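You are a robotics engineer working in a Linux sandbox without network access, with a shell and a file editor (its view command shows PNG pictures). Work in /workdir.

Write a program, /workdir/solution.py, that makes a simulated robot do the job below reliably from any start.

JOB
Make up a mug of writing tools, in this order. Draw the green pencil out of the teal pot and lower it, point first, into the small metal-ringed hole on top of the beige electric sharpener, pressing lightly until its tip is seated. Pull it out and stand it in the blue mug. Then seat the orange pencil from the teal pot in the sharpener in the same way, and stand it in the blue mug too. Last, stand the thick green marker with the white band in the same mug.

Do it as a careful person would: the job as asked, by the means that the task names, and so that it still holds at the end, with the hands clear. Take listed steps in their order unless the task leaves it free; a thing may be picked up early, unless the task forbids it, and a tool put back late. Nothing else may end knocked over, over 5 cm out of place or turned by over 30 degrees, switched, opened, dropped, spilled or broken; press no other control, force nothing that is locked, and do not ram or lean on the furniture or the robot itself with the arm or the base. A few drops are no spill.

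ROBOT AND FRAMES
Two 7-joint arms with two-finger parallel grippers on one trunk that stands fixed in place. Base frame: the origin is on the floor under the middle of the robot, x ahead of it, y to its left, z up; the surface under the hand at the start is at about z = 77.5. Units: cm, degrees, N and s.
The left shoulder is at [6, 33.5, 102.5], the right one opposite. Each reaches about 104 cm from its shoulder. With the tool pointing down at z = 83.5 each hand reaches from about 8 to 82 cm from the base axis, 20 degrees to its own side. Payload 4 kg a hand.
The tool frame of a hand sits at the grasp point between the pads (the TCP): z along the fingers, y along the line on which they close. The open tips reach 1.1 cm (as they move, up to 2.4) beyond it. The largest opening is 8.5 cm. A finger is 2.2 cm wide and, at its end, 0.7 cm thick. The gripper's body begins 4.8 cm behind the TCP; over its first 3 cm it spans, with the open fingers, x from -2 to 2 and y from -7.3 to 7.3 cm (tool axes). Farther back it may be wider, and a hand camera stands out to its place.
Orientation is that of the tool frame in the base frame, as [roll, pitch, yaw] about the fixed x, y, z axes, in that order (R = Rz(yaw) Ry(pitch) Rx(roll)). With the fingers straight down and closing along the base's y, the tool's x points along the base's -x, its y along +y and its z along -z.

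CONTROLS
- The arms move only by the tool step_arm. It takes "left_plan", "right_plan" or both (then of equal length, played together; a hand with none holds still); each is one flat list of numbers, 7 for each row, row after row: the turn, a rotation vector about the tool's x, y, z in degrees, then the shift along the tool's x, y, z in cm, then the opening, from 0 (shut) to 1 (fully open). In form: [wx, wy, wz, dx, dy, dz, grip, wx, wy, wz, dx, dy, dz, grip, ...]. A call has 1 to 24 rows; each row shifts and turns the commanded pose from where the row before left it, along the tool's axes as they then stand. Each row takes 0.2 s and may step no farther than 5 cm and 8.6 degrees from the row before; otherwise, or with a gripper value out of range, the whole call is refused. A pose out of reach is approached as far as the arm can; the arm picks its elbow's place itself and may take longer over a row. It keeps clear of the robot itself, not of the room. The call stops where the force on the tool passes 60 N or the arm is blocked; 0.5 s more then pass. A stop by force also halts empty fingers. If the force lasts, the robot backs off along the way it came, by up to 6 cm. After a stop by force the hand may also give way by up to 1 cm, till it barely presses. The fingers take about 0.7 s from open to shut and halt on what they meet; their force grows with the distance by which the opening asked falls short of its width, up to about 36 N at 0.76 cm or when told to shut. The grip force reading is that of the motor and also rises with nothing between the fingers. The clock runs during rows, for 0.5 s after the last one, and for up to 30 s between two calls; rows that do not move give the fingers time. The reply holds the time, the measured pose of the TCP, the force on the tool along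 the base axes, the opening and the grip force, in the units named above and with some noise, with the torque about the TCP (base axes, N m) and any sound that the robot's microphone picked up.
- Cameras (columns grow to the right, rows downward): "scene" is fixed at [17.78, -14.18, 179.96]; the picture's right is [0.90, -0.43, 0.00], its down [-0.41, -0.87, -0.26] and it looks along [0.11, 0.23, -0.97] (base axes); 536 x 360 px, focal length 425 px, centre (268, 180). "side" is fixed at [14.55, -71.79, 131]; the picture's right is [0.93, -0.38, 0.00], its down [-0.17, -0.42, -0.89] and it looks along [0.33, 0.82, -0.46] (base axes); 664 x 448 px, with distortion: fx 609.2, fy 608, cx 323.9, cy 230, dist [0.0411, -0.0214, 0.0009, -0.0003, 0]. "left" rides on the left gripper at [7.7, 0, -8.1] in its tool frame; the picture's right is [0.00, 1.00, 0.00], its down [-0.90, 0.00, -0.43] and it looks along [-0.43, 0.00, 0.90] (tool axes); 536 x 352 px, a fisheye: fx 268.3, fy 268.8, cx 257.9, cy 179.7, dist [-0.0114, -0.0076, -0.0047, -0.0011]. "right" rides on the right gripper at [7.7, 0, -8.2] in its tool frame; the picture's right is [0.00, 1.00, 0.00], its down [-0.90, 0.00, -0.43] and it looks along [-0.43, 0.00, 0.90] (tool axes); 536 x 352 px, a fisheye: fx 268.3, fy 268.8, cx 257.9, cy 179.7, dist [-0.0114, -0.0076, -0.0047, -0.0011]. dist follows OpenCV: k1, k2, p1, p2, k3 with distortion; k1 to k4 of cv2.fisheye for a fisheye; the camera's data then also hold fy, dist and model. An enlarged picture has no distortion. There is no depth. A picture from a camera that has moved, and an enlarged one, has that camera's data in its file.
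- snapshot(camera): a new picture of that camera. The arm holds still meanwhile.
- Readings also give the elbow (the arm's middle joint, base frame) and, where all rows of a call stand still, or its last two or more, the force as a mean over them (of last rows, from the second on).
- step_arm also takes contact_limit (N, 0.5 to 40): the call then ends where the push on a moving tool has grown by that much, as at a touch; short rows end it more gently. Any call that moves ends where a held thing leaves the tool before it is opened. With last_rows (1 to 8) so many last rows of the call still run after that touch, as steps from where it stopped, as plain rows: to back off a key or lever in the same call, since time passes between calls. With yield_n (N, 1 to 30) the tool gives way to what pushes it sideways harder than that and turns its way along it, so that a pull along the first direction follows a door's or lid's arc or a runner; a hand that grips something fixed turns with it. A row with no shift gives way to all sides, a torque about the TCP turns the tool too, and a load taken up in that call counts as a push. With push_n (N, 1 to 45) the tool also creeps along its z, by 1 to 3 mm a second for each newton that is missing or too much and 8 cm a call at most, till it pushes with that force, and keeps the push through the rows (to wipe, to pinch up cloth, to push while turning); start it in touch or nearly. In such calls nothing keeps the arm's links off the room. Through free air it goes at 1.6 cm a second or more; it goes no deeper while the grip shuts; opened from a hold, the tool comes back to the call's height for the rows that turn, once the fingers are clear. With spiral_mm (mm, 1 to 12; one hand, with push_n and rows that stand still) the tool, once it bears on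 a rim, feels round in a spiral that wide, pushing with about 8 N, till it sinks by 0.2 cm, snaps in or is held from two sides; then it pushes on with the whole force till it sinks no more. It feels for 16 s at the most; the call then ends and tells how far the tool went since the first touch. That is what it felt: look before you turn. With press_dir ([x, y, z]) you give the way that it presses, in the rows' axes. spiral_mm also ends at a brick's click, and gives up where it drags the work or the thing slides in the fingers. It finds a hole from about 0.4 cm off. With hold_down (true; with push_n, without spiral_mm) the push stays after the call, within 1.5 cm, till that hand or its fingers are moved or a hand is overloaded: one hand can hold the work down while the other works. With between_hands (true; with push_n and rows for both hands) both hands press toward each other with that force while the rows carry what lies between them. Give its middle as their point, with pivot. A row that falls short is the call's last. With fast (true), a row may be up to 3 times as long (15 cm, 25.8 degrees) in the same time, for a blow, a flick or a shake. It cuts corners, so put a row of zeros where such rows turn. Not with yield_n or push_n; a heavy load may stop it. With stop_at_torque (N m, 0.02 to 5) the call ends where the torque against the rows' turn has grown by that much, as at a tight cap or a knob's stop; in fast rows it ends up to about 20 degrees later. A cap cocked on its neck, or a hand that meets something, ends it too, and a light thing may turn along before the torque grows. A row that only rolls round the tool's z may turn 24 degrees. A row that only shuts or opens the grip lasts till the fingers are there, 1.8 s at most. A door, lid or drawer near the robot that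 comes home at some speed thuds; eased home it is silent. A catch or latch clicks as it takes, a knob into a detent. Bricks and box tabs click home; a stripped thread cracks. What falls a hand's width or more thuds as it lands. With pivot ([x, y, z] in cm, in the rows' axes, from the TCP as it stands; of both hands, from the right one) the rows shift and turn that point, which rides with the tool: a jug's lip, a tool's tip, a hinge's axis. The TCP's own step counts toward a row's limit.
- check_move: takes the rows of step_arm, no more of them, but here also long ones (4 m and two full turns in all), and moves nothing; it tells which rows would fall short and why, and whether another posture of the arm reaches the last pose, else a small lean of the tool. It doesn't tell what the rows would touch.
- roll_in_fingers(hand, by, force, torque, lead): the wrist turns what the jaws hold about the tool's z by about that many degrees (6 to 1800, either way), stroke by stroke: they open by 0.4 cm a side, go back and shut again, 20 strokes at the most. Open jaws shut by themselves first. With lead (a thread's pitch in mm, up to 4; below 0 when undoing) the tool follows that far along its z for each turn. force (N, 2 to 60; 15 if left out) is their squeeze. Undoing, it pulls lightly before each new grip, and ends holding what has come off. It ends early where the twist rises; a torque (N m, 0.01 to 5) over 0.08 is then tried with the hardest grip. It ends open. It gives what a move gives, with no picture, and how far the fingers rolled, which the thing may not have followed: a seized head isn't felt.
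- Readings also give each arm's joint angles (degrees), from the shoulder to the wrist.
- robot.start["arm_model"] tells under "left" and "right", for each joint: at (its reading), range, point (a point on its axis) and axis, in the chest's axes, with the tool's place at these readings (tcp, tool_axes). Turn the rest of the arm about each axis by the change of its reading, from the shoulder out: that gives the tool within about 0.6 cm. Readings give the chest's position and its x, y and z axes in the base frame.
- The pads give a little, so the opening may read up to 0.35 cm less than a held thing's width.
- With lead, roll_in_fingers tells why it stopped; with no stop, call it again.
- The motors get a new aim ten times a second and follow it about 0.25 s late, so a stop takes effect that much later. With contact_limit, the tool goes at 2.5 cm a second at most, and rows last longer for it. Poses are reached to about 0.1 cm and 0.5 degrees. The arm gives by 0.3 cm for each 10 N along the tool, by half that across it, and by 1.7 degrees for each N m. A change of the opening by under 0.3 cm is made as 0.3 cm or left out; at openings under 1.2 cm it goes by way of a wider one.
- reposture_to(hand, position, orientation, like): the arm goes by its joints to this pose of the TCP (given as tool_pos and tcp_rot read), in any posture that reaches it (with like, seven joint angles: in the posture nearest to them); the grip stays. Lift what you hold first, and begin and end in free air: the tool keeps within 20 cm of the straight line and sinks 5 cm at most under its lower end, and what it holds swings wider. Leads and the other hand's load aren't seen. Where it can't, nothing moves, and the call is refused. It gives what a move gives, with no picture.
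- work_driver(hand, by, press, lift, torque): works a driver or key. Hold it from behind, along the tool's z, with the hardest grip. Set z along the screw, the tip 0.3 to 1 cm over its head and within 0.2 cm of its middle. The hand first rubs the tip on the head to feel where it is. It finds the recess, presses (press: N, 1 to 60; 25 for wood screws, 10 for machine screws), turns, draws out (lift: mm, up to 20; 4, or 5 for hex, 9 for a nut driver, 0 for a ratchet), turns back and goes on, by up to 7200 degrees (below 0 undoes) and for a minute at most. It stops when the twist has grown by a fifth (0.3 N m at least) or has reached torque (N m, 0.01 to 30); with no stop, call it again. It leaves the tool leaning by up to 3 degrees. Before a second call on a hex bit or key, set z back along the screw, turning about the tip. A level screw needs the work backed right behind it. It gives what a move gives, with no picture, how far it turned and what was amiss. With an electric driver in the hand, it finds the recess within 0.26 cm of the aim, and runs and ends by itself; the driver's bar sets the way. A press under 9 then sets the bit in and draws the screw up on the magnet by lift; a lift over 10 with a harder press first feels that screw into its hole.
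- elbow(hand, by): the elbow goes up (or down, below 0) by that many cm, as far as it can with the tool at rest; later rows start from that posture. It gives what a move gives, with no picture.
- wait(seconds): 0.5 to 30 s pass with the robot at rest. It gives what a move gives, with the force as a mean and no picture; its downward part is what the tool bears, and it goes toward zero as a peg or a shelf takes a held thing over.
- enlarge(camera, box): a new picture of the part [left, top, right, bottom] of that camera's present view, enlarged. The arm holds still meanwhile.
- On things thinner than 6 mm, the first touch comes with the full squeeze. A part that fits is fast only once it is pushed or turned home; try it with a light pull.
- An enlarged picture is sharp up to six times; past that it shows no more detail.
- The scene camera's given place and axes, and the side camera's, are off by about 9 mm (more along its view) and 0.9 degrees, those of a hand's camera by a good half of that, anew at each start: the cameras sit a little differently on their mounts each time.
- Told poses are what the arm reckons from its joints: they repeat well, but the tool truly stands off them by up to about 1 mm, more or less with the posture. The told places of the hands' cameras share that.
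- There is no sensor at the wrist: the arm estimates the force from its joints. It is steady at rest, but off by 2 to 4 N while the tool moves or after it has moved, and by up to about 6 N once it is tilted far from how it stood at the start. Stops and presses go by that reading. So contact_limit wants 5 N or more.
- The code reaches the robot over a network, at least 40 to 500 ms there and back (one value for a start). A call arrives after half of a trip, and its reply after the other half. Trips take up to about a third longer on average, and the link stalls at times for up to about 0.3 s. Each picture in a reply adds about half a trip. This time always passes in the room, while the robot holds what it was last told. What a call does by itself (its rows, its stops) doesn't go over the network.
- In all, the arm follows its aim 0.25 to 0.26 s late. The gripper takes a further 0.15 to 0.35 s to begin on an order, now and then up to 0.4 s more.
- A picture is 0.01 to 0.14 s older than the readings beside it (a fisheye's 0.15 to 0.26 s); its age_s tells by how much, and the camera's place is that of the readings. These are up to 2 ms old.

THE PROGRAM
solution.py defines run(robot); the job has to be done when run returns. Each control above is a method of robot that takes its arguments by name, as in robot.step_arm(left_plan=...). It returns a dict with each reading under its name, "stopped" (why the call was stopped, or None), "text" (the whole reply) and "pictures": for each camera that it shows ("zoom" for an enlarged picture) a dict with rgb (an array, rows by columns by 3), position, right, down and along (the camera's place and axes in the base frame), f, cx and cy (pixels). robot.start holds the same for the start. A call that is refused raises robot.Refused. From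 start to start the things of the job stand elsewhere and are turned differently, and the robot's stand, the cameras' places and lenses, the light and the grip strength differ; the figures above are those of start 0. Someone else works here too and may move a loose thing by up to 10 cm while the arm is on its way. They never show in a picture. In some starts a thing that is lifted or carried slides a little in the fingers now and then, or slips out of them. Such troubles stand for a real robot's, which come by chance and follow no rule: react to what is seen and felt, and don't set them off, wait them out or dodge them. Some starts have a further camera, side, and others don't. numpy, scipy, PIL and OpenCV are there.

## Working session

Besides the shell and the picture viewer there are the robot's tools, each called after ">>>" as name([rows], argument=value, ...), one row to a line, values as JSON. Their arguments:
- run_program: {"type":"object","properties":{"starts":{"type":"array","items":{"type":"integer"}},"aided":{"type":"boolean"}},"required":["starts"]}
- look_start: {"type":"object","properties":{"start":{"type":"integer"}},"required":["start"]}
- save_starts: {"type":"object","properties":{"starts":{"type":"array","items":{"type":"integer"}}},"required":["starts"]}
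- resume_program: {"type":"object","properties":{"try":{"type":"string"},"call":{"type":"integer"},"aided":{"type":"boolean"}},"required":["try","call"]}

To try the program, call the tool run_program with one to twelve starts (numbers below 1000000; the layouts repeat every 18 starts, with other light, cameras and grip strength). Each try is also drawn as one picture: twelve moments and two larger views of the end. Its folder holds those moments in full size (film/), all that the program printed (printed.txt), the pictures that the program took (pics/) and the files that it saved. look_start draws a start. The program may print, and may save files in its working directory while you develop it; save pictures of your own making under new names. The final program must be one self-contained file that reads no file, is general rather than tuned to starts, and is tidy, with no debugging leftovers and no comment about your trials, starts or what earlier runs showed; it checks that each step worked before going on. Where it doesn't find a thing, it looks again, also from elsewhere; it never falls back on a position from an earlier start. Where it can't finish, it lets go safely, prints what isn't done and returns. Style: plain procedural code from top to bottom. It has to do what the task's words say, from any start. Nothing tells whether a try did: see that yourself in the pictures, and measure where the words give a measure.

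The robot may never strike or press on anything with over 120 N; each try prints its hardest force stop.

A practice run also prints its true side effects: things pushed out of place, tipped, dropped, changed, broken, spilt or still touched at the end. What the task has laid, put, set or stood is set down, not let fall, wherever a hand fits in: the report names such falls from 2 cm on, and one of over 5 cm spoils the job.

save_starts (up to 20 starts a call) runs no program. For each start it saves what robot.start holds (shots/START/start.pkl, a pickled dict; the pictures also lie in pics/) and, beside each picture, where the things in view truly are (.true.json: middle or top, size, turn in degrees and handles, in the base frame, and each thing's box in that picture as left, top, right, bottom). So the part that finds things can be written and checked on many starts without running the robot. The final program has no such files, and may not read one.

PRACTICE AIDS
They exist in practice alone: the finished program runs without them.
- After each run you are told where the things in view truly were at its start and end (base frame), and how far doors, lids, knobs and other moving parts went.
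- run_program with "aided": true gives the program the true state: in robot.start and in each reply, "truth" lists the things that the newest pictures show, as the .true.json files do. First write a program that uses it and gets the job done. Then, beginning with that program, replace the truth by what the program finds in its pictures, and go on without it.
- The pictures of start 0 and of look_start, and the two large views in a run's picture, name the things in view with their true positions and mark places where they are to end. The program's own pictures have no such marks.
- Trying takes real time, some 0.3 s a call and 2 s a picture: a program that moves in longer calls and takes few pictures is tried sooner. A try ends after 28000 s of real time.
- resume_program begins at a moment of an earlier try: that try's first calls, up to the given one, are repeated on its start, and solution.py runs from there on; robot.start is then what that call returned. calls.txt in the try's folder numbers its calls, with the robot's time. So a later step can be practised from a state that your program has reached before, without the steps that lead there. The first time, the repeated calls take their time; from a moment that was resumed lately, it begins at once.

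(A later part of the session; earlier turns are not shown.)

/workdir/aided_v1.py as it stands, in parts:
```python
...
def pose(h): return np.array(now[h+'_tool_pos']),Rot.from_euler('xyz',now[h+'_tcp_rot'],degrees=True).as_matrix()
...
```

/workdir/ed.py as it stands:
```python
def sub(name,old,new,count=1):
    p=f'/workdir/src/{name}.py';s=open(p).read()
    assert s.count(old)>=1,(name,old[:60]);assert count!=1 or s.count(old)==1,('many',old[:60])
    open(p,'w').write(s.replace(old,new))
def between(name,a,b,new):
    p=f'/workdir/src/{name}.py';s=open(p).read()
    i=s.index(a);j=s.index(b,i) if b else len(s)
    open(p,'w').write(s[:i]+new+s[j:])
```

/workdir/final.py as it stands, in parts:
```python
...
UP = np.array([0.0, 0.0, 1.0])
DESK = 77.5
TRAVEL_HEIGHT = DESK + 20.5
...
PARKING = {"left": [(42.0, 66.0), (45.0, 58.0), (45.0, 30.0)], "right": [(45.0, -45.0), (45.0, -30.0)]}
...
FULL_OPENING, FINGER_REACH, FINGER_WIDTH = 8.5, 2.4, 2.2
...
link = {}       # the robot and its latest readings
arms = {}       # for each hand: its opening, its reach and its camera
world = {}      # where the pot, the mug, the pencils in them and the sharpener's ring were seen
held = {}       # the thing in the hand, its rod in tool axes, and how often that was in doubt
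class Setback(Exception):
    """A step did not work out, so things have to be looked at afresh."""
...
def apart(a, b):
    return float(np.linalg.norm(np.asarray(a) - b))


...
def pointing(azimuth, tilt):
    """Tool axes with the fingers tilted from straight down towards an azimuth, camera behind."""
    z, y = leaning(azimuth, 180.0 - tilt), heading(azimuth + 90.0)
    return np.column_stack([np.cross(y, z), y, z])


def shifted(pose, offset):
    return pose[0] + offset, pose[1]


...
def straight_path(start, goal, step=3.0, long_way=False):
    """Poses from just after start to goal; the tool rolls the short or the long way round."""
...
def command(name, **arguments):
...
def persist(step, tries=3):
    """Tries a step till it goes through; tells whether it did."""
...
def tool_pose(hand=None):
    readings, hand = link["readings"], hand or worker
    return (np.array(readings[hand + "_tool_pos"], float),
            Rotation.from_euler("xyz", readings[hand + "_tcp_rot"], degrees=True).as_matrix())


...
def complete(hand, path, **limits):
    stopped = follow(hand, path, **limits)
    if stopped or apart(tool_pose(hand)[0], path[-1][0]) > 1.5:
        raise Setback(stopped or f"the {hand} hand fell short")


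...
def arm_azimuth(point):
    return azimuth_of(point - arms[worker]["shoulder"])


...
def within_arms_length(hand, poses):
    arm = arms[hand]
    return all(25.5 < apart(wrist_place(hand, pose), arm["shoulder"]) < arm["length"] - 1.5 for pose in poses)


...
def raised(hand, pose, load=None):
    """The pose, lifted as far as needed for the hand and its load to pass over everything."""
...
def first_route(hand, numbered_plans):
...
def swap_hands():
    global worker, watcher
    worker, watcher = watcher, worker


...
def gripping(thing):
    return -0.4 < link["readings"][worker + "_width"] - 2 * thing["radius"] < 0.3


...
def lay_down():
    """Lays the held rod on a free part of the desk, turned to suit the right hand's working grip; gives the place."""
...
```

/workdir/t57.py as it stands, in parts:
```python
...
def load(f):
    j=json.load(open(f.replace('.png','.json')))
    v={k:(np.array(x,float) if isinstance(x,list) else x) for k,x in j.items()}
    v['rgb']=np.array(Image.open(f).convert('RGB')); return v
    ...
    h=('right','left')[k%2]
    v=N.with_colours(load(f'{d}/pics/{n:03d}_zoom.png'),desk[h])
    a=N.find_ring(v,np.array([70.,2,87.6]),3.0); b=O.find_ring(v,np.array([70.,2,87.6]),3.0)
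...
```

View /workdir/runs/027_start42007/film.png

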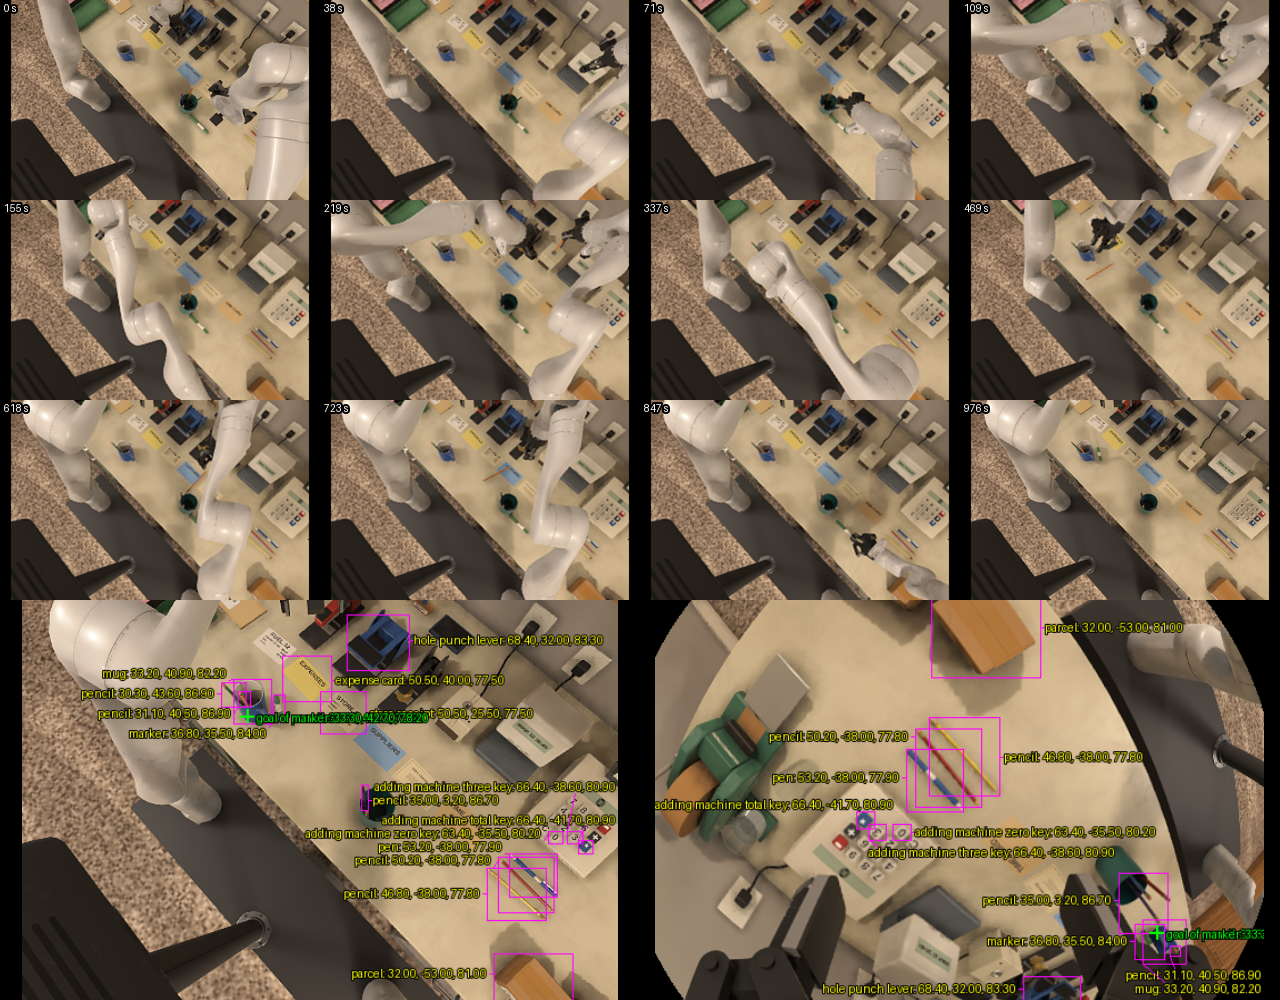

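```bash
cd /workdir && cut -c1-150 runs/027_start42007/printed.txt | uniq -c; awk '$1>=270 && $1<=470' runs/027_start42007/calls.txt | awk '{printf "%s:%s:%s ", $1,int($2),substr($4,1,2)}'; echo; ls runs/027_start42007/pics/*.png | sed 's/.*\///;s/_zoom.png//' | tr '\n' ' '
```

```text
      1 orange pencil: stopped in row 19 (right hand): the held thing left the tool; the commanded pose is now the measured one
      1 orange pencil: the orange pencil is not where it was
      1 orange pencil: the left hand cannot reach
      1 marker: stopped in row 3 (right hand): the force on the tool changed by as much as was asked (hand on the other arm); the commanded pose now lies on t
      3 marker: stopped in row 2 (right hand): the force on the tool changed by as much as was asked; the commanded pose now lies on the row's line, as far al
      3 marker: stopped in row 2 (right hand): the force on the tool changed by as much as was asked (hand on the other arm); the commanded pose now lies on t
      2 marker: stopped in row 2 (right hand): the force on the tool changed by as much as was asked; the commanded pose now lies on the row's line, as far al
      7 marker: stopped in row 2 (right hand): the force on the tool changed by as much as was asked (hand on the other arm); the commanded pose now lies on t
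      2 the right hand fell short
      1 Not done: the marker still has to be stood in the mug.
270:327:en 271:328:ch 272:333:st 273:337:st 274:338:wa 275:338:en 276:339:el 277:339:ch 278:345:st 279:349:st 280:351:wa 281:351:en 282:352:el 283:352:ch 284:354:st 285:355:wa 286:355:en 287:355:ch 288:357:st 289:358:wa 290:358:en 291:359:ch 292:364:st 293:366:st 294:368:el 295:368:ch 296:368:ch 297:374:st 298:377:st 299:384:st 300:385:wa 301:385:en 302:386:ch 303:391:st 304:393:st 305:395:el 306:395:ch 307:398:st 308:400:wa 309:400:en 310:400:ch 311:402:st 312:403:wa 313:403:en 314:403:ch 315:405:st 316:406:wa 317:406:en 318:408:el 319:408:ch 320:411:st 321:412:wa 322:412:en 323:412:ch 324:414:st 325:415:wa 326:415:en 327:415:ch 328:416:st 329:417:wa 330:417:en 331:418:ch 332:420:st 333:421:wa 334:421:en 335:422:ch 336:423:st 337:424:wa 338:424:en 339:425:ch 340:430:st 341:434:st 342:435:wa 343:435:en 344:438:el 345:438:ch 346:443:st 347:448:st 348:449:wa 349:449:en 350:451:el 351:452:ch 352:453:st 353:454:wa 354:454:en 355:455:ch 356:456:st 357:457:wa 358:457:en 359:458:ch 360:464:st 361:465:st 362:465:ch 363:469:st 364:477:st 365:478:wa 366:478:en 367:481:st 368:484:st 369:485:st 370:486:st 371:488:wa 372:488:en 373:489:st 374:491:el 375:491:ch 376:491:ch 377:491:ch 378:491:ch 379:491:ch 380:491:ch 381:491:ch 382:492:ch 383:495:st 384:513:re 385:513:ch 386:513:ch 387:513:ch 388:513:ch 389:513:ch 390:513:ch 391:513:ch 392:514:ch 393:515:el 394:515:ch 395:515:ch 396:515:ch 397:515:ch 398:515:ch 399:515:ch 400:515:ch 401:516:ch 402:517:st 403:518:re 404:518:ch 405:519:ch 406:519:ch 407:519:ch 408:519:ch 409:519:ch 410:519:ch 411:519:ch 412:525:st 413:530:st 414:533:st 415:534:st 416:537:st 417:538:el 418:538:ch 419:538:ch 420:538:ch 421:538:ch 422:539:ch 423:539:ch 424:544:st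 425:549:st 426:551:st 427:551:ch 428:551:ch 429:551:ch 430:551:ch 431:551:ch 432:551:ch 433:552:st 434:553:el 435:553:ch 436:557:st 437:558:wa 438:558:en 439:558:ch 440:560:st 441:561:wa 442:561:en 443:561:ch 444:563:st 445:564:wa 446:564:en 447:565:ch 448:568:st 449:569:wa 450:569:en 451:569:ch 452:570:ch 453:570:ch 454:571:st 455:572:wa 456:572:en 457:572:ch 458:572:ch 459:572:ch 460:572:ch 461:572:ch 462:573:ch 463:573:ch 464:574:st 465:575:wa 466:575:en 467:575:ch 468:575:ch 469:575:ch 470:575:ch 
000_left.png 000_right.png 000_scene.png 000_side.png 009 014 019 024 029 033 038 043 049 053 058 063 067 073 080 095 097 1014 101 1030 103 106 108 131 133 142 145 151 160 165 169 174 178 183 189 199 201 205 207 213 215 228 230 233 235 239 241 260 262 273 278 283 287 292 296 302 307 313 319 325 329 341 350 354 358 363 367 372 376 380 385 392 397 401 410 416 485 489 493 497 503 513 526 531 537 541 545 549 554 561 565 569 576 583 610 622 627 633 638 642 649 655 679 683 688 705 711 721 732 737 741 752 757 765 770 788 804 820 836 852 868 885 901 917 933 949 965 981 998 
```

```bash
cd /workdir && awk '$1>=470 && $1<=745' runs/027_start42007/calls.txt | awk '{printf "%s:%s:%s ", $1,int($2),substr($4,1,2)}' | sed 's/[0-9]*:[0-9]*:ch //g'; echo; awk '$1>=960' runs/027_start42007/calls.txt | awk '{printf "%s:%s:%s ", $1,int($2),substr($4,1,2)}'; echo; cat src/90_dev.py; cat kin.py | head -60
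```

```text
473:577:st 477:579:st 478:580:wa 479:580:en 481:581:st 482:582:wa 483:582:en 487:584:st 488:585:wa 489:585:en 491:586:st 492:588:wa 493:588:en 495:590:st 496:591:wa 497:591:en 499:594:st 500:595:wa 501:595:en 503:601:st 504:605:st 505:606:wa 506:606:en 507:607:el 509:613:st 510:617:st 511:619:wa 512:619:en 514:621:st 515:622:wa 516:622:en 518:624:st 519:625:wa 520:625:en 521:628:st 523:634:st 524:636:st 525:642:st 526:643:wa 527:643:en 528:646:st 529:649:st 530:650:st 531:652:st 532:653:wa 533:653:en 534:654:st 535:656:el 537:660:st 538:663:st 539:665:st 540:666:st 547:668:st 554:669:st 556:675:st 557:678:st 558:680:st 559:681:wa 560:681:en 561:684:el 569:686:st 570:687:wa 571:687:en 573:693:st 574:697:st 575:698:wa 576:698:en 577:700:el 579:706:st 580:710:st 581:711:wa 582:711:en 583:713:el 585:716:st 586:717:wa 587:717:en 589:718:st 590:719:wa 591:719:en 592:722:st 594:725:st 595:731:st 596:732:wa 597:732:en 598:736:st 599:739:st 600:740:st 601:741:st 602:743:wa 603:743:en 604:744:st 611:745:st 620:749:st 621:753:re 625:757:st 626:758:wa 627:758:en 628:763:st 629:764:wa 630:765:en 631:765:st 632:770:st 633:773:st 634:774:wa 635:774:en 636:775:st 637:778:st 644:779:st 645:781:el 649:787:st 650:788:st 651:789:wa 652:790:en 656:791:st 657:792:wa 658:792:en 666:794:st 667:795:wa 668:796:en 675:797:st 677:801:st 678:802:wa 679:802:en 681:804:st 682:805:wa 683:805:en 685:807:st 686:809:wa 687:809:en 694:810:st 696:813:st 697:814:wa 698:814:en 699:816:el 701:818:st 702:819:wa 703:819:en 704:821:st 705:822:el 707:828:st 708:828:st 709:835:st 710:836:wa 711:836:en 712:839:st 713:841:st 714:843:st 715:844:wa 716:844:en 717:846:st 724:848:st 730:854:st 731:856:st 732:857:wa 733:857:en 734:859:st 741:861:st 
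960:951:ch 961:951:ch 962:951:ch 963:951:ch 964:951:ch 965:952:st 966:952:ch 967:952:ch 968:952:ch 969:953:ch 970:953:ch 971:954:st 972:955:wa 973:955:en 974:957:st 975:957:ch 976:957:ch 977:957:ch 978:957:ch 979:957:ch 980:958:ch 981:958:st 982:958:ch 983:959:ch 984:959:ch 985:959:ch 986:959:ch 987:959:ch 988:959:ch 989:959:ch 990:961:st 991:963:st 992:964:st 993:966:st 994:966:ch 995:972:st 996:973:st 997:973:ch 998:974:st 999:976:st 


import time, functools, pickle, traceback
np.set_printoptions(precision=2, suppress=True, linewidth=200)
_log = open("dev.txt", "w"); _views = []; _depth = [0]; _calls = [0]
def _p(*a): print("  " * _depth[0], *a, file=_log, flush=True)
def _short(x):
    if isinstance(x, dict): return x.get("name", "view")
    if isinstance(x, (list, tuple)): return "[" + " ".join(_short(y) for y in x[:4]) + "]" if len(x) < 6 else f"<{len(x)}>"
    if isinstance(x, np.ndarray): return str(x) if x.size < 7 else "M"
    if isinstance(x, float): return f"{x:.2f}"
    return "fn" if callable(x) else str(x)
def _wrap(name, deep=True):
    f = globals()[name]
    @functools.wraps(f)
    def g(*a, **k):
        if deep: _p(name, *map(_short, a)); _depth[0] += 1
        try:
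            r = f(*a, **k)
        except Exception as e:
            _p("!!", name, repr(e)); raise
        finally:
            if deep: _depth[0] -= 1
        if r is not None or not deep: _p("->", name, _short(r))
        if name == "measure_at_ring": _p("   grip", held["rod"][0], np.degrees(held["rod"][1]), "tip-ring", held_rod()[0] - world["ring"], "ring", world["ring"])
        if name == "inspect": _p("   pencils", world[a[0]["name"]], [np.round(t, 1) for _, t in world["pencils"][a[0]["name"]]])
        return r
    globals()[name] = g
for _n in ("search_for_cup search_for_ring calibrate_camera inspect locate draw_out take_lying measure_at_ring go_to_sharpener "
           "line_up press_home seat_in_sharpener stand_in bring_to_mug close_on fetch lay_down search_desk look_again").split(): _wrap(_n)
for _n in "find_cup find_ring find_lying fit_mount find_standing marker_stands_in missing_from_mug measure_loose lying_grips upward_force grip_is_unchanged seen_aside cup_shift".split(): _wrap(_n, False)
_look, _follow, _reach, _run = look, follow, in_reach, run
def look(hand, points, margin):
    v = _look(hand, points, margin)
    _views.append((hand, {k: x for k, x in v.items() if k not in ("redness", "blueness")}, arms[hand]["desk_colour"], tool_pose(), dict(held), {k: x for k, x in world.items()}))
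    _p("look", len(_views) - 1, hand); return v
def follow(hand, path, **k):
    s = _follow(hand, path, **k); r = link["readings"]; P, Q = tool_pose(hand)
    extra = [l for l in r["text"].split("\n") if "heard" in l]
    _p("mv", hand[0], len(path), P, f"az{azimuth_of(Q[:, 2]):.0f} t{angle_between(Q[:, 2], -UP):.0f}", np.round(r[hand + "_joint angles"]).astype(int), "w", r[hand + "_width"], "t", r["clock"], s or "", *extra)
    return s
_command = command
def command(name, **k):
    r = _command(name, **k)
    if name in ("elbow", "reposture_to"): _p("##", name, np.round(r[k["hand"] + "_joint angles"]).astype(int), r[k["hand"] + "_tool_pos"], "t", r["clock"], r["stopped"])
    return r
def in_reach(hand, path):
    ok = _reach(hand, path)
    if not ok: _p("unreachable", hand, path[-1][0])
    return ok
def run(robot):
    try: _run(robot)
    except Exception: _p(traceback.format_exc()); raise
    finally: pickle.dump(_views, open("views.pkl", "wb"))
import pickle,numpy as np
from scipy.spatial.transform import Rotation as Rot
from scipy.optimize import least_squares
D=pickle.load(open('/workdir/shots/0/start.pkl','rb'))
CH=np.array([0,0,102.48])
def fk(hand,q):
    m=D['arm_model'][hand]
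    R=np.eye(3);t=np.zeros(3);pts=[];axs=[]
    for i in range(7):
        a=np.array(m['axis'][i]);p=np.array(m['point'][i])
        pts.append(R@p+t+CH);axs.append(R@a)
        Ri=Rot.from_rotvec(a/np.linalg.norm(a)*np.radians(q[i]-m['at'][i])).as_matrix()
        t=t+R@(p-Ri@p);R=R@Ri
    return R@np.array(m['tcp'])+t+CH,R@np.array(m['tool_axes']).T,np.array(pts),np.array(axs)
def ori(az,tilt,top=False):
    az,a=np.radians([az,tilt])
    z=np.array([np.sin(a)*np.cos(az),np.sin(a)*np.sin(az),-np.cos(a)])
    y=np.array([-np.sin(az),np.cos(az),0])*(-1 if top else 1)
    return np.c_[np.cross(y,z),y,z]
def ik(hand,p,R,q0,it=100):
    m=D['arm_model'][hand];rg=np.array(m['range']);q=np.array(q0,float)
    for k in range(it):
        P,Q,pts,axs=fk(hand,q)
        e=np.r_[(p-P)/30,Rot.from_matrix(R@Q.T).as_rotvec()]
        if np.abs(e).max()<1e-3: return q
        J=np.r_[np.cross(axs,P-pts).T/30,axs.T]
        dq=J.T@np.linalg.solve(J@J.T+0.003*np.eye(6),e)
        dq*=min(1,0.4/np.abs(dq).max())
        q=np.clip(q+np.degrees(dq),rg[:,0],rg[:,1])
    return None
def sols(hand,p,R,n=60):
    rg=np.array(D['arm_model'][hand]['range']);rng=np.random.default_rng(0);out=[]
    for k in range(n):
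        q0=rng.uniform(rg[:,0],rg[:,1]);q0[1]=abs(q0[1])*0.6
        q=ik(hand,np.array(p,float),R,q0,60)
        if q is not None:
            out.append((np.minimum(q-rg[:,0],rg[:,1]-q).min(),q,fk(hand,q)[2][3]))
    return out
```

View /workdir/runs/027_start42007/film/11_976s.png

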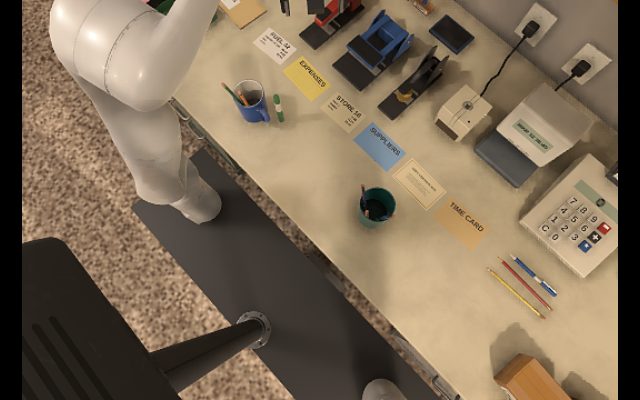

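```bash
cd /workdir && cat > probe.py <<'E'
def run(robot):
    s = robot.start
    print("\n".join(l for l in s["text"].split("\n") if any(k in l for k in ("tool_pos", "tcp_rot", "joint", "elbow", "stopped", "clock", "wrist_force"))))
    robot.snapshot(camera="scene")
    try:
        robot.snapshot(camera="side")
    except robot.Refused:
        pass
E
cp probe.py solution.py; python3 - <<'E'
import pickle,numpy as np
D=pickle.load(open('/workdir/shots/0/start.pkl','rb'))
for h in ('left','right'): print(h, D['arm_model'][h]['range'])
E
grep -h "^ *mv l" runs/020_*/dev.txt | grep "\[ *42\.[0-9 ]* *6[56]" | sed 's/.*az[^ ]* t[^ ]* //;s/ w .*//' | sort | uniq -c | sort -rn | head -20
```

```text
left [[-175.0, 175.0], [-126.0, 126.0], [-175.0, 175.0], [2.0, 145.0], [-175.0, 175.0], [-117.0, 117.0], [-175.0, 175.0]]
right [[-175.0, 175.0], [-126.0, 126.0], [-175.0, 175.0], [2.0, 145.0], [-175.0, 175.0], [-117.0, 117.0], [-175.0, 175.0]]
      1 [-45  27  -4  45   2 108 172]
      1 [-41  27   4  46  -2 108 174]
      1 [-38  27  11  46  -5 108 176]
      1 [ -19   32   59   47  -29  113 -169]
      1 [ -19   32   57   48  -28  112 -170]
      1 [ -19   32   57   47  -28  112 -169]
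      1 [ -19   32   56   47  -28  112 -170]
      1 [ -19   31   57   47  -28  112 -170]
      1 [ -19   31   56   48  -27  111 -170]
      1 [ -18   32   59   47  -29  112 -169]
      1 [ -18   32   58   48  -29  112 -169]
      1 [ -18   31   56   47  -27  111 -170]
```

>>> resume_program(try="027_start42007", call=734)

```text
start 42007: the program ran to its end; ended at 860 s after 2 calls; force stops 0; side effects: marker is still touched; picture: runs/028_start42007/film.png
truly, at the start (base frame, cm): pencil middle [38.7, -2.0, 86.7], turned -36.0 degrees; pencil middle [38.7, 2.0, 86.7], turned 36.0 degrees; marker middle [34.0, -10.5, 78.2], turned 180.0 degrees; store receipt middle [50.5, 25.5, 77.5], turned -88.0 degrees; pencil middle [35.0, -3.2, 86.7], turned -108.0 degrees; hole punch lever middle [68.4, 32.0, 83.3], turned to -0.0 degrees (shut 0.0, open 11.0); index card middle [50.5, 11.5, 77.5], turned -90.0 degrees; expense card middle [50.5, 40.0, 77.5], turned -93.0 degrees; pencil middle [32.6, 0.0, 86.7], turned 180.0 degrees; seal embosser lever middle [69.1, 17.0, 83.8], turned to -0.0 degrees (shut 0.0, open 11.0); pencil middle [35.0, 3.2, 86.7], turned 108.0 degrees; mug middle [33.2, 40.9, 82.2], turned -93.0 degrees; hole punch middle [68.3, 32.0, 81.2], turned -90.0 degrees; teal pencil pot middle [36.0, 0.0, 82.5], turned 180.0 degrees; seal embosser middle [68.3, 17.0, 82.5], turned -90.0 degrees; stapler lever middle [69.7, 48.0, 82.8], turned to -0.0 degrees (shut 0.0, open 11.0)
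truly, at the end (base frame, cm): pencil middle [30.3, 43.6, 86.9], turned 31.0 degrees; pencil middle [31.1, 40.5, 86.9], turned 43.0 degrees; marker middle [37.6, 36.3, 104.0], turned 93.0 degrees; mug middle [33.2, 40.9, 82.2], turned -93.0 degrees; expense card middle [50.5, 40.0, 77.5], turned -93.0 degrees; store receipt middle [50.5, 25.5, 77.5], turned -88.0 degrees; pencil middle [35.0, 3.2, 86.7], turned 108.0 degrees; fuel receipt middle [51.0, 54.0, 77.5], turned -86.0 degrees; hole punch lever middle [68.4, 32.0, 83.3], turned to -0.0 degrees (shut 0.0, open 11.0); index card middle [50.5, 11.4, 77.5], turned -90.0 degrees; pencil middle [32.6, 0.0, 86.7], turned 180.0 degrees; stapler lever middle [69.7, 48.0, 82.8], turned to -0.0 degrees (shut 0.0, open 11.0); seal embosser lever middle [69.1, 17.0, 83.8], turned to -0.0 degrees (shut 0.0, open 11.0); pencil middle [35.0, -3.2, 86.7], turned -108.0 degrees; hole punch middle [68.3, 32.0, 81.2], turned -90.0 degrees; teal pencil pot middle [36.0, 0.0, 82.5], turned 180.0 degrees
truly, parts that move: hole punch lever turns from 0 (shut) to 11 (open) degrees: -0 at the start, -0 to -0 on the way, -0 at the end; seal embosser lever turns from 0 (shut) to 11 (open) degrees: -0 at the start, -0 to -0 on the way, -0 at the end; stapler lever turns from 0 (shut) to 11 (open) degrees: -0 at the start, -0 to -0 on the way, -0 at the end; adding machine clear key slides from 0 (shut) to 3 (open) mm: -0 at the start, -0 to -0 on the way, -0 at the end; adding machine four key slides from 0 (shut) to 3 (open) mm: -0 at the start, -0 to -0 on the way, -0 at the end; adding machine one key slides from 0 (shut) to 3 (open) mm: -0 at the start, -0 to -0 on the way, -0 at the end; adding machine seven key slides from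 0 (shut) to 3 (open) mm: -0 at the start, -0 to -0 on the way, -0 at the end; adding machine five key slides from 0 (shut) to 3 (open) mm: -0 at the start, -0 to -0 on the way, -0 at the end
clock: 859.7
left_tool_pos: [44.96, 30.35, 118.32]
left_tcp_rot: [-179.9, -0.1, -129.8]
left_wrist_force: [1.4, 2.6, -2.1]
left_joint angles: [-142.9, -16.2, -126.3, 67.6, -13.5, 102.3, 142.4]
left_elbow: [14.8, 24.4, 142.69]
right_tool_pos: [38.85, 34.46, 109.36]
right_tcp_rot: [167.9, 47.9, -82.7]
right_wrist_force: [0.3, 0.7, -1.5]
right_joint angles: [46.4, 47.5, -2.8, 44.9, -44.8, 69.8, -115.9]
right_elbow: [27.79, -10.91, 130.89]
right joints allow a turn about the tool's z of: [60.0, -310.0]
stopped in row 3 (right hand): the force on the tool changed by as much as was asked (hand on the other arm); the commanded pose now lies on the row's line, as far along as the tool got
```

```bash
cd /workdir && cp final_027.py solution.py; cat build.sh; cat src/95_inject.py; awk '$1>=236 && $1<=270' runs/027_start42007/calls.txt | awk '{printf "%s:%s:%s ", $1,int($2),substr($4,1,2)}'; echo; grep -l "fetch" runs/*/dev.txt; grep -h "mv r" runs/020_*/dev.txt | grep "\[ *4[45]\.[0-9 ]* *-4[45]" | sed 's/.*az[^ ]* t[^ ]* //;s/ w .*//' | head -5
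```

```text
#!/bin/sh
cd /workdir
cat src/[1-8]*.py > final.py
case "$1" in
 final) cp final.py solution.py;;
 inject) cat final.py src/90_dev.py src/95_inject.py > solution.py;;
 shift) cat final.py src/90_dev.py src/96_shift.py > solution.py;;
 jolt) cat final.py src/90_dev.py src/97_jolt.py > solution.py;;
 *) cat final.py src/90_dev.py > solution.py;;
esac
python3 -m pyflakes final.py 2>/dev/null; python3 -c "import ast;ast.parse(open('solution.py').read())"; wc -l final.py


import random
_rng = random.Random(); _drops = [0]; _follow2, _begin, _lay = follow, begin, lay_down
_truth = {}; _quiet = [False]
def begin(robot):
    _begin(robot); _rng.seed(int(robot.start["pictures"]["scene"]["rgb"].sum()) + SEED)
def lay_down():
    _quiet[0] = True
    try: return _lay()
    finally: _quiet[0] = False
def follow(hand, path, **k):
    if hand == "right" and held and not k and len(path) > 12 and _drops[0] < MOST and not _quiet[0] and _rng.random() < CHANCE:
        xs = [i for i in range(1, len(path) - 3) if path[i][0][2] > 97 and XLO < path[i][0][0] < XHI and path[i][0][1] > YLO]
        if xs:
            i = _rng.choice(xs); _drops[0] += 1
            rows = rows_along(hand, path[:i + 3]); rows[i:, 6] = 0.35
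            for f in range(0, len(rows), 24): command("step_arm", right_plan=rows[f:f + 24].ravel().tolist())
            set_opening(0.0); command("wait", seconds=2.0)
            _p("INJECTED DROP", held["thing"]["name"], path[i][0])
            return "test drop"
    return _follow2(hand, path, **k)
SEED, MOST, CHANCE, XLO, XHI = 3, 4, 0.4, 0, 55
_press = press_home; _inhole = [0]
def press_home():
    ok = _press()
    if ok and not _inhole[0] and _rng.random() < HOLE:
        _inhole[0] = 1; _p("INJECTED DROP in hole")
        p = tool_pose(); set_opening(3.0); follow(worker, straight_path(p, shifted(p, 8 * UP - 2 * p[1][:, 2]), 1.0), contact_limit=30); set_opening(0.0)
        raise Setback("test drop")
    return ok
SEED, MOST, CHANCE, XLO, XHI, YLO, HOLE = 12, 2, 0.8, 42, 66, 8, 0
236:299:st 237:300:wa 238:300:en 239:300:ch 240:302:st 241:303:wa 242:303:en 243:304:el 244:304:ch 245:306:st 246:307:wa 247:307:en 248:308:ch 249:311:st 250:312:wa 251:312:en 252:313:el 253:314:ch 254:315:st 255:316:wa 256:316:en 257:316:ch 258:317:st 259:319:wa 260:319:en 261:320:el 262:320:ch 263:322:st 264:323:wa 265:323:en 266:324:el 267:325:ch 268:326:st 269:327:wa 270:327:en 
runs/016_start13/dev.txt
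runs/016_start6/dev.txt
[   8   15   37   66   -9  102 -104]
[   8   15   37   66   -9  102 -104]
[   2   14   28   65   -7  102 -107]
[   2   14   28   65   -7  102 -107]
[  13   16   45   66  -12  102 -102]
```

```bash
cd /workdir && grep -c "unreachable left" runs/020_*/dev.txt | tr '\n' ' '; grep -h "unreachable left" runs/020_*/dev.txt | sort | uniq -c | sort -rn | head -5; python3 - <<'E'
from ed import sub, between
sub('10_head','''"right": [(45.0, -45.0), (45.0, -30.0)]}
''','''"right": [(45.0, -45.0), (45.0, -30.0)]}
PARKED_JOINTS = {"left": [-19, 32, 57, 47, -28, 112, -170], "right": [8, 15, 37, 66, -9, 102, -104]}
''')
between('30_arms','def unwind_arm():','def swap_hands():','''def twisted(hand):
    """Whether the wrist or the shoulder has flipped over, which leaves the joints little room."""
    angles = link["readings"][hand + "_joint angles"]
    return angles[5] < 0.0 or abs(angles[0]) > 120.0


def reposture(hand, pose, joints):
    """Lifts a hand clear and takes it to a pose by the arm's joints, which end near the given angles."""
    start = tool_pose(hand)
    complete(hand, straight_path(start, shifted(raised(hand, start, held if hand == worker else None), 6.0 * UP)))
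    command("reposture_to", hand=hand, position=pose[0].tolist(), like=joints,
            orientation=Rotation.from_matrix(pose[1]).as_euler("xyz", degrees=True).tolist())


def unwind_arm():
    """Takes the working arm to an easy posture high over the desk."""
    place = np.array([42.0, 0.15 * arms[worker]["shoulder"][1], DESK + (40.0 if held else 32.0)])
    azimuth = arm_azimuth(place)
    reposture(worker, (place, pointing(azimuth + 42.0, 25.0)), [azimuth - 18.0, 10.0, 0.0, 95.0, -20.0, 60.0, -120.0])


def travel(hand, plans):
    """Goes over everything to the start of the first plan whose poses are all in reach; gives its number."""
    plans = [(number, plan) for number, plan in enumerate(plans) if within_arms_length(hand, plan)][:24]
    if hand == worker and twisted(hand):
        with contextlib.suppress(Setback):
            unwind_arm()
    elif hand == worker and abs(link["readings"][hand + "_joint angles"][2]) > 25.0:
        command("elbow", hand=hand, by=25.0)
    route = first_route(hand, plans[:4] if hand == worker else plans)
    if plans and not route and hand == worker:
        unwind_arm()
        route = first_route(hand, plans)
    if not route:
        raise Setback(f"the {hand} hand cannot reach")
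    complete(hand, route[1])
    return route[0]


def park(hand):
    """Takes a hand to the first of its parking places; the others are only stops on the way there."""
    poses = [(np.array([x, y, DESK + 41.0]), pointing(50.0, 0.0)) for x, y in PARKING[hand]]
    if apart(tool_pose(hand)[0], poses[0][0]) > 2.0:
        persist(lambda: travel(hand, [[pose] for pose in poses]), 1)
    if apart(tool_pose(hand)[0], poses[0][0]) > 2.0 or twisted(hand):
        persist(lambda: reposture(hand, poses[0], PARKED_JOINTS[hand]), 1)


''')
sub('60_steps','''    if held and gripping(held["thing"]):
        with contextlib.suppress(Setback):
            lay_down()
''','''    persist(lambda: held and gripping(held["thing"]) and lay_down())
''')
E
./build.sh final; python3 lint.py; awk 'length>120' final.py
cat final.py > solution.py; cat >> solution.py <<'E'


def run(robot):
    print(sorted(robot.start.keys()), list(robot.start["pictures"]))
    link.update(robot=robot, readings=dict(robot.start))
    world.update(pencils={}, tried=[], travel_height=TRAVEL_HEIGHT)
    for hand, y in (("left", 33.5), ("right", -33.5)):
        joints = np.array(robot.start["arm_model"][hand]["point"])
        arms[hand] = {"opening": FULL_OPENING, "shoulder": np.array([6, y, 102.5]),
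                      "length": apart(joints[1], joints[3]) + apart(joints[3], joints[5]),
                      "hand_length": apart(joints[5], robot.start["arm_model"][hand]["tcp"])}
    r = link["readings"]
    print(r["clock"], r["left_tool_pos"], r["left_joint angles"], r["right_tool_pos"], arms)
    park("left")
    print(r["clock"], r["left_tool_pos"], r["left_joint angles"], r["stopped"])
E
```

```text
runs/020_start7218/dev.txt:3 runs/020_start7219/dev.txt:1 runs/020_start7220/dev.txt:1 runs/020_start7221/dev.txt:1 runs/020_start7222/dev.txt:1 runs/020_start7223/dev.txt:1 runs/020_start7224/dev.txt:1 runs/020_start7225/dev.txt:1 runs/020_start7226/dev.txt:1       9    unreachable left [ 42.   66.  118.5]
      2      unreachable left [ 42.   66.  118.5]
1420 final.py
unused top []
swap_hands undefined set() unused set() shadows {'worker', 'watcher'}
```

>>> resume_program(try="027_start42007", call=426)

```text
start 42007: the program ran to its end; ended at 570 s after 9 calls; force stops 0; side effects: none; picture: runs/029_start42007/film.png
truly, at the start (base frame, cm): pencil middle [38.7, -2.0, 86.7], turned -36.0 degrees; pencil middle [38.7, 2.0, 86.7], turned 36.0 degrees; marker middle [34.0, -10.5, 78.2], turned 180.0 degrees; store receipt middle [50.5, 25.5, 77.5], turned -88.0 degrees; pencil middle [35.0, -3.2, 86.7], turned -108.0 degrees; hole punch lever middle [68.4, 32.0, 83.3], turned to -0.0 degrees (shut 0.0, open 11.0); index card middle [50.5, 11.5, 77.5], turned -90.0 degrees; expense card middle [50.5, 40.0, 77.5], turned -93.0 degrees; pencil middle [32.6, 0.0, 86.7], turned 180.0 degrees; seal embosser lever middle [69.1, 17.0, 83.8], turned to -0.0 degrees (shut 0.0, open 11.0); pencil middle [35.0, 3.2, 86.7], turned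 108.0 degrees; mug middle [33.2, 40.9, 82.2], turned -93.0 degrees; hole punch middle [68.3, 32.0, 81.2], turned -90.0 degrees; teal pencil pot middle [36.0, 0.0, 82.5], turned 180.0 degrees; seal embosser middle [68.3, 17.0, 82.5], turned -90.0 degrees; stapler lever middle [69.7, 48.0, 82.8], turned to -0.0 degrees (shut 0.0, open 11.0)
truly, at the end (base frame, cm): pencil middle [30.3, 43.6, 86.9], turned 31.0 degrees; mug blue top [33.3, 42.7, 78.2], turned -93.0 degrees; pencil middle [49.8, 5.5, 77.9], turned 93.0 degrees; marker middle [34.0, -10.5, 78.2], turned 180.0 degrees; parcel middle [32.0, -53.0, 81.0], turned -95.0 degrees; pencil middle [46.8, -38.0, 77.8], turned 2.0 degrees; pencil middle [50.2, -38.0, 77.8], turned 178.0 degrees; pen middle [53.2, -38.0, 77.9], turned 0.0 degrees; thick envelope middle [53.0, 74.0, 77.8], turned -94.0 degrees; out tray middle [34.0, 79.0, 79.0], turned 0.0 degrees; adding machine total key middle [66.4, -41.7, 80.9], slid to -0.0 (shut 0.0, open 0.3); adding machine zero key middle [63.4, -35.5, 80.2], slid to -0.0 (shut 0.0, open 0.3); fuel receipt middle [51.0, 54.0, 77.5], turned -86.0 degrees; adding machine three key middle [66.4, -38.6, 80.9], slid to -0.0 (shut 0.0, open 0.3); adding machine two key middle [66.4, -35.5, 80.9], slid to -0.0 (shut 0.0, open 0.3); adding machine clear key middle [63.4, -32.4, 80.2], slid to -0.0 (shut 0.0, open 0.3)
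truly, parts that move: hole punch lever turns from 0 (shut) to 11 (open) degrees: -0 at the start, -0 to -0 on the way, -0 at the end; seal embosser lever turns from 0 (shut) to 11 (open) degrees: -0 at the start, -0 to -0 on the way, -0 at the end; stapler lever turns from 0 (shut) to 11 (open) degrees: -0 at the start, -0 to -0 on the way, -0 at the end; adding machine clear key slides from 0 (shut) to 3 (open) mm: -0 at the start, -0 to -0 on the way, -0 at the end; adding machine four key slides from 0 (shut) to 3 (open) mm: -0 at the start, -0 to -0 on the way, -0 at the end; adding machine one key slides from 0 (shut) to 3 (open) mm: -0 at the start, -0 to -0 on the way, -0 at the end; adding machine seven key slides from 0 (shut) to 3 (open) mm: -0 at the start, -0 to -0 on the way, -0 at the end; adding machine five key slides from 0 (shut) to 3 (open) mm: -0 at the start, -0 to -0 on the way, -0 at the end
['arm_model', 'chest axes', 'chest position', 'clock', "left joints allow a turn about the tool's z of", 'left_elbow', 'left_finger_force', 'left_ft_torque', 'left_joint angles', 'left_mean force', 'left_tcp_rot', 'left_tool_pos', 'left_width', 'left_wrist_force', 'pictures', 'right_elbow', 'right_finger_force', 'right_ft_torque', 'right_joint angles', 'right_mean force', 'right_tcp_rot', 'right_tool_pos', 'right_width', 'right_wrist_force', 'stopped', 'text'] []
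551.1 [45.05, 29.96, 118.53] [-143.2, -16.1, -127.7, 67.1, -12.9, 102.5, 141.4] [44.97, -44.98, 118.35] {'left': {'opening': 8.5, 'shoulder': array([  6. ,  33.5, 102.5]), 'length': 73.52116625216925, 'hand_length': 30.950006462034867}, 'right': {'opening': 8.5, 'shoulder': array([  6. , -33.5, 102.5]), 'length': 73.52902436782534, 'hand_length': 30.950016155084636}}
570.4 [42.05, 66.0, 118.48] [-18.5, 31.1, 56.4, 47.7, -27.5, 111.3, -169.9] None
```

```bash
cd /workdir && sed -i '$ d' src/95_inject.py && echo 'SEED, MOST, CHANCE, XLO, XHI, YLO, HOLE = 21, 2, 0.9, 41, 58, 24, 0' >> src/95_inject.py && ./build.sh inject && cat rep.py
```

```text
1420 final.py
import sys,glob,re,os
for d in sorted(glob.glob(f'/workdir/runs/{sys.argv[1]}*')):
    if not os.path.exists(d+'/dev.txt'):
        print('==',d.split('/')[-1],open(d+'/printed.txt').read().strip().replace('\n',' / ')[:900]);continue
    L=open(d+'/dev.txt').read().split('\n')
    print('==',d.split('/')[-1],'looks',sum(' look ' in l for l in L),'unreach',sum('unreachable' in l for l in L),'presses',sum('-> press_home' in l for l in L),'|',open(d+'/printed.txt').read().strip().split('\n')[-1][:70])
    for i,l in enumerate(L):
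        s=l.strip()
        if ('!!' in l and '!!' not in L[i-1] and 'test drop' not in l) or 'INJECTED' in l or 'Traceback' in l or 'press_home False' in l or '## repos' in l or s.startswith('-> search_desk') or s.startswith('-> lay_down') or s.startswith('fetch') or s.startswith('-> take_lying'): print('  ',i+1,s[:170])
```

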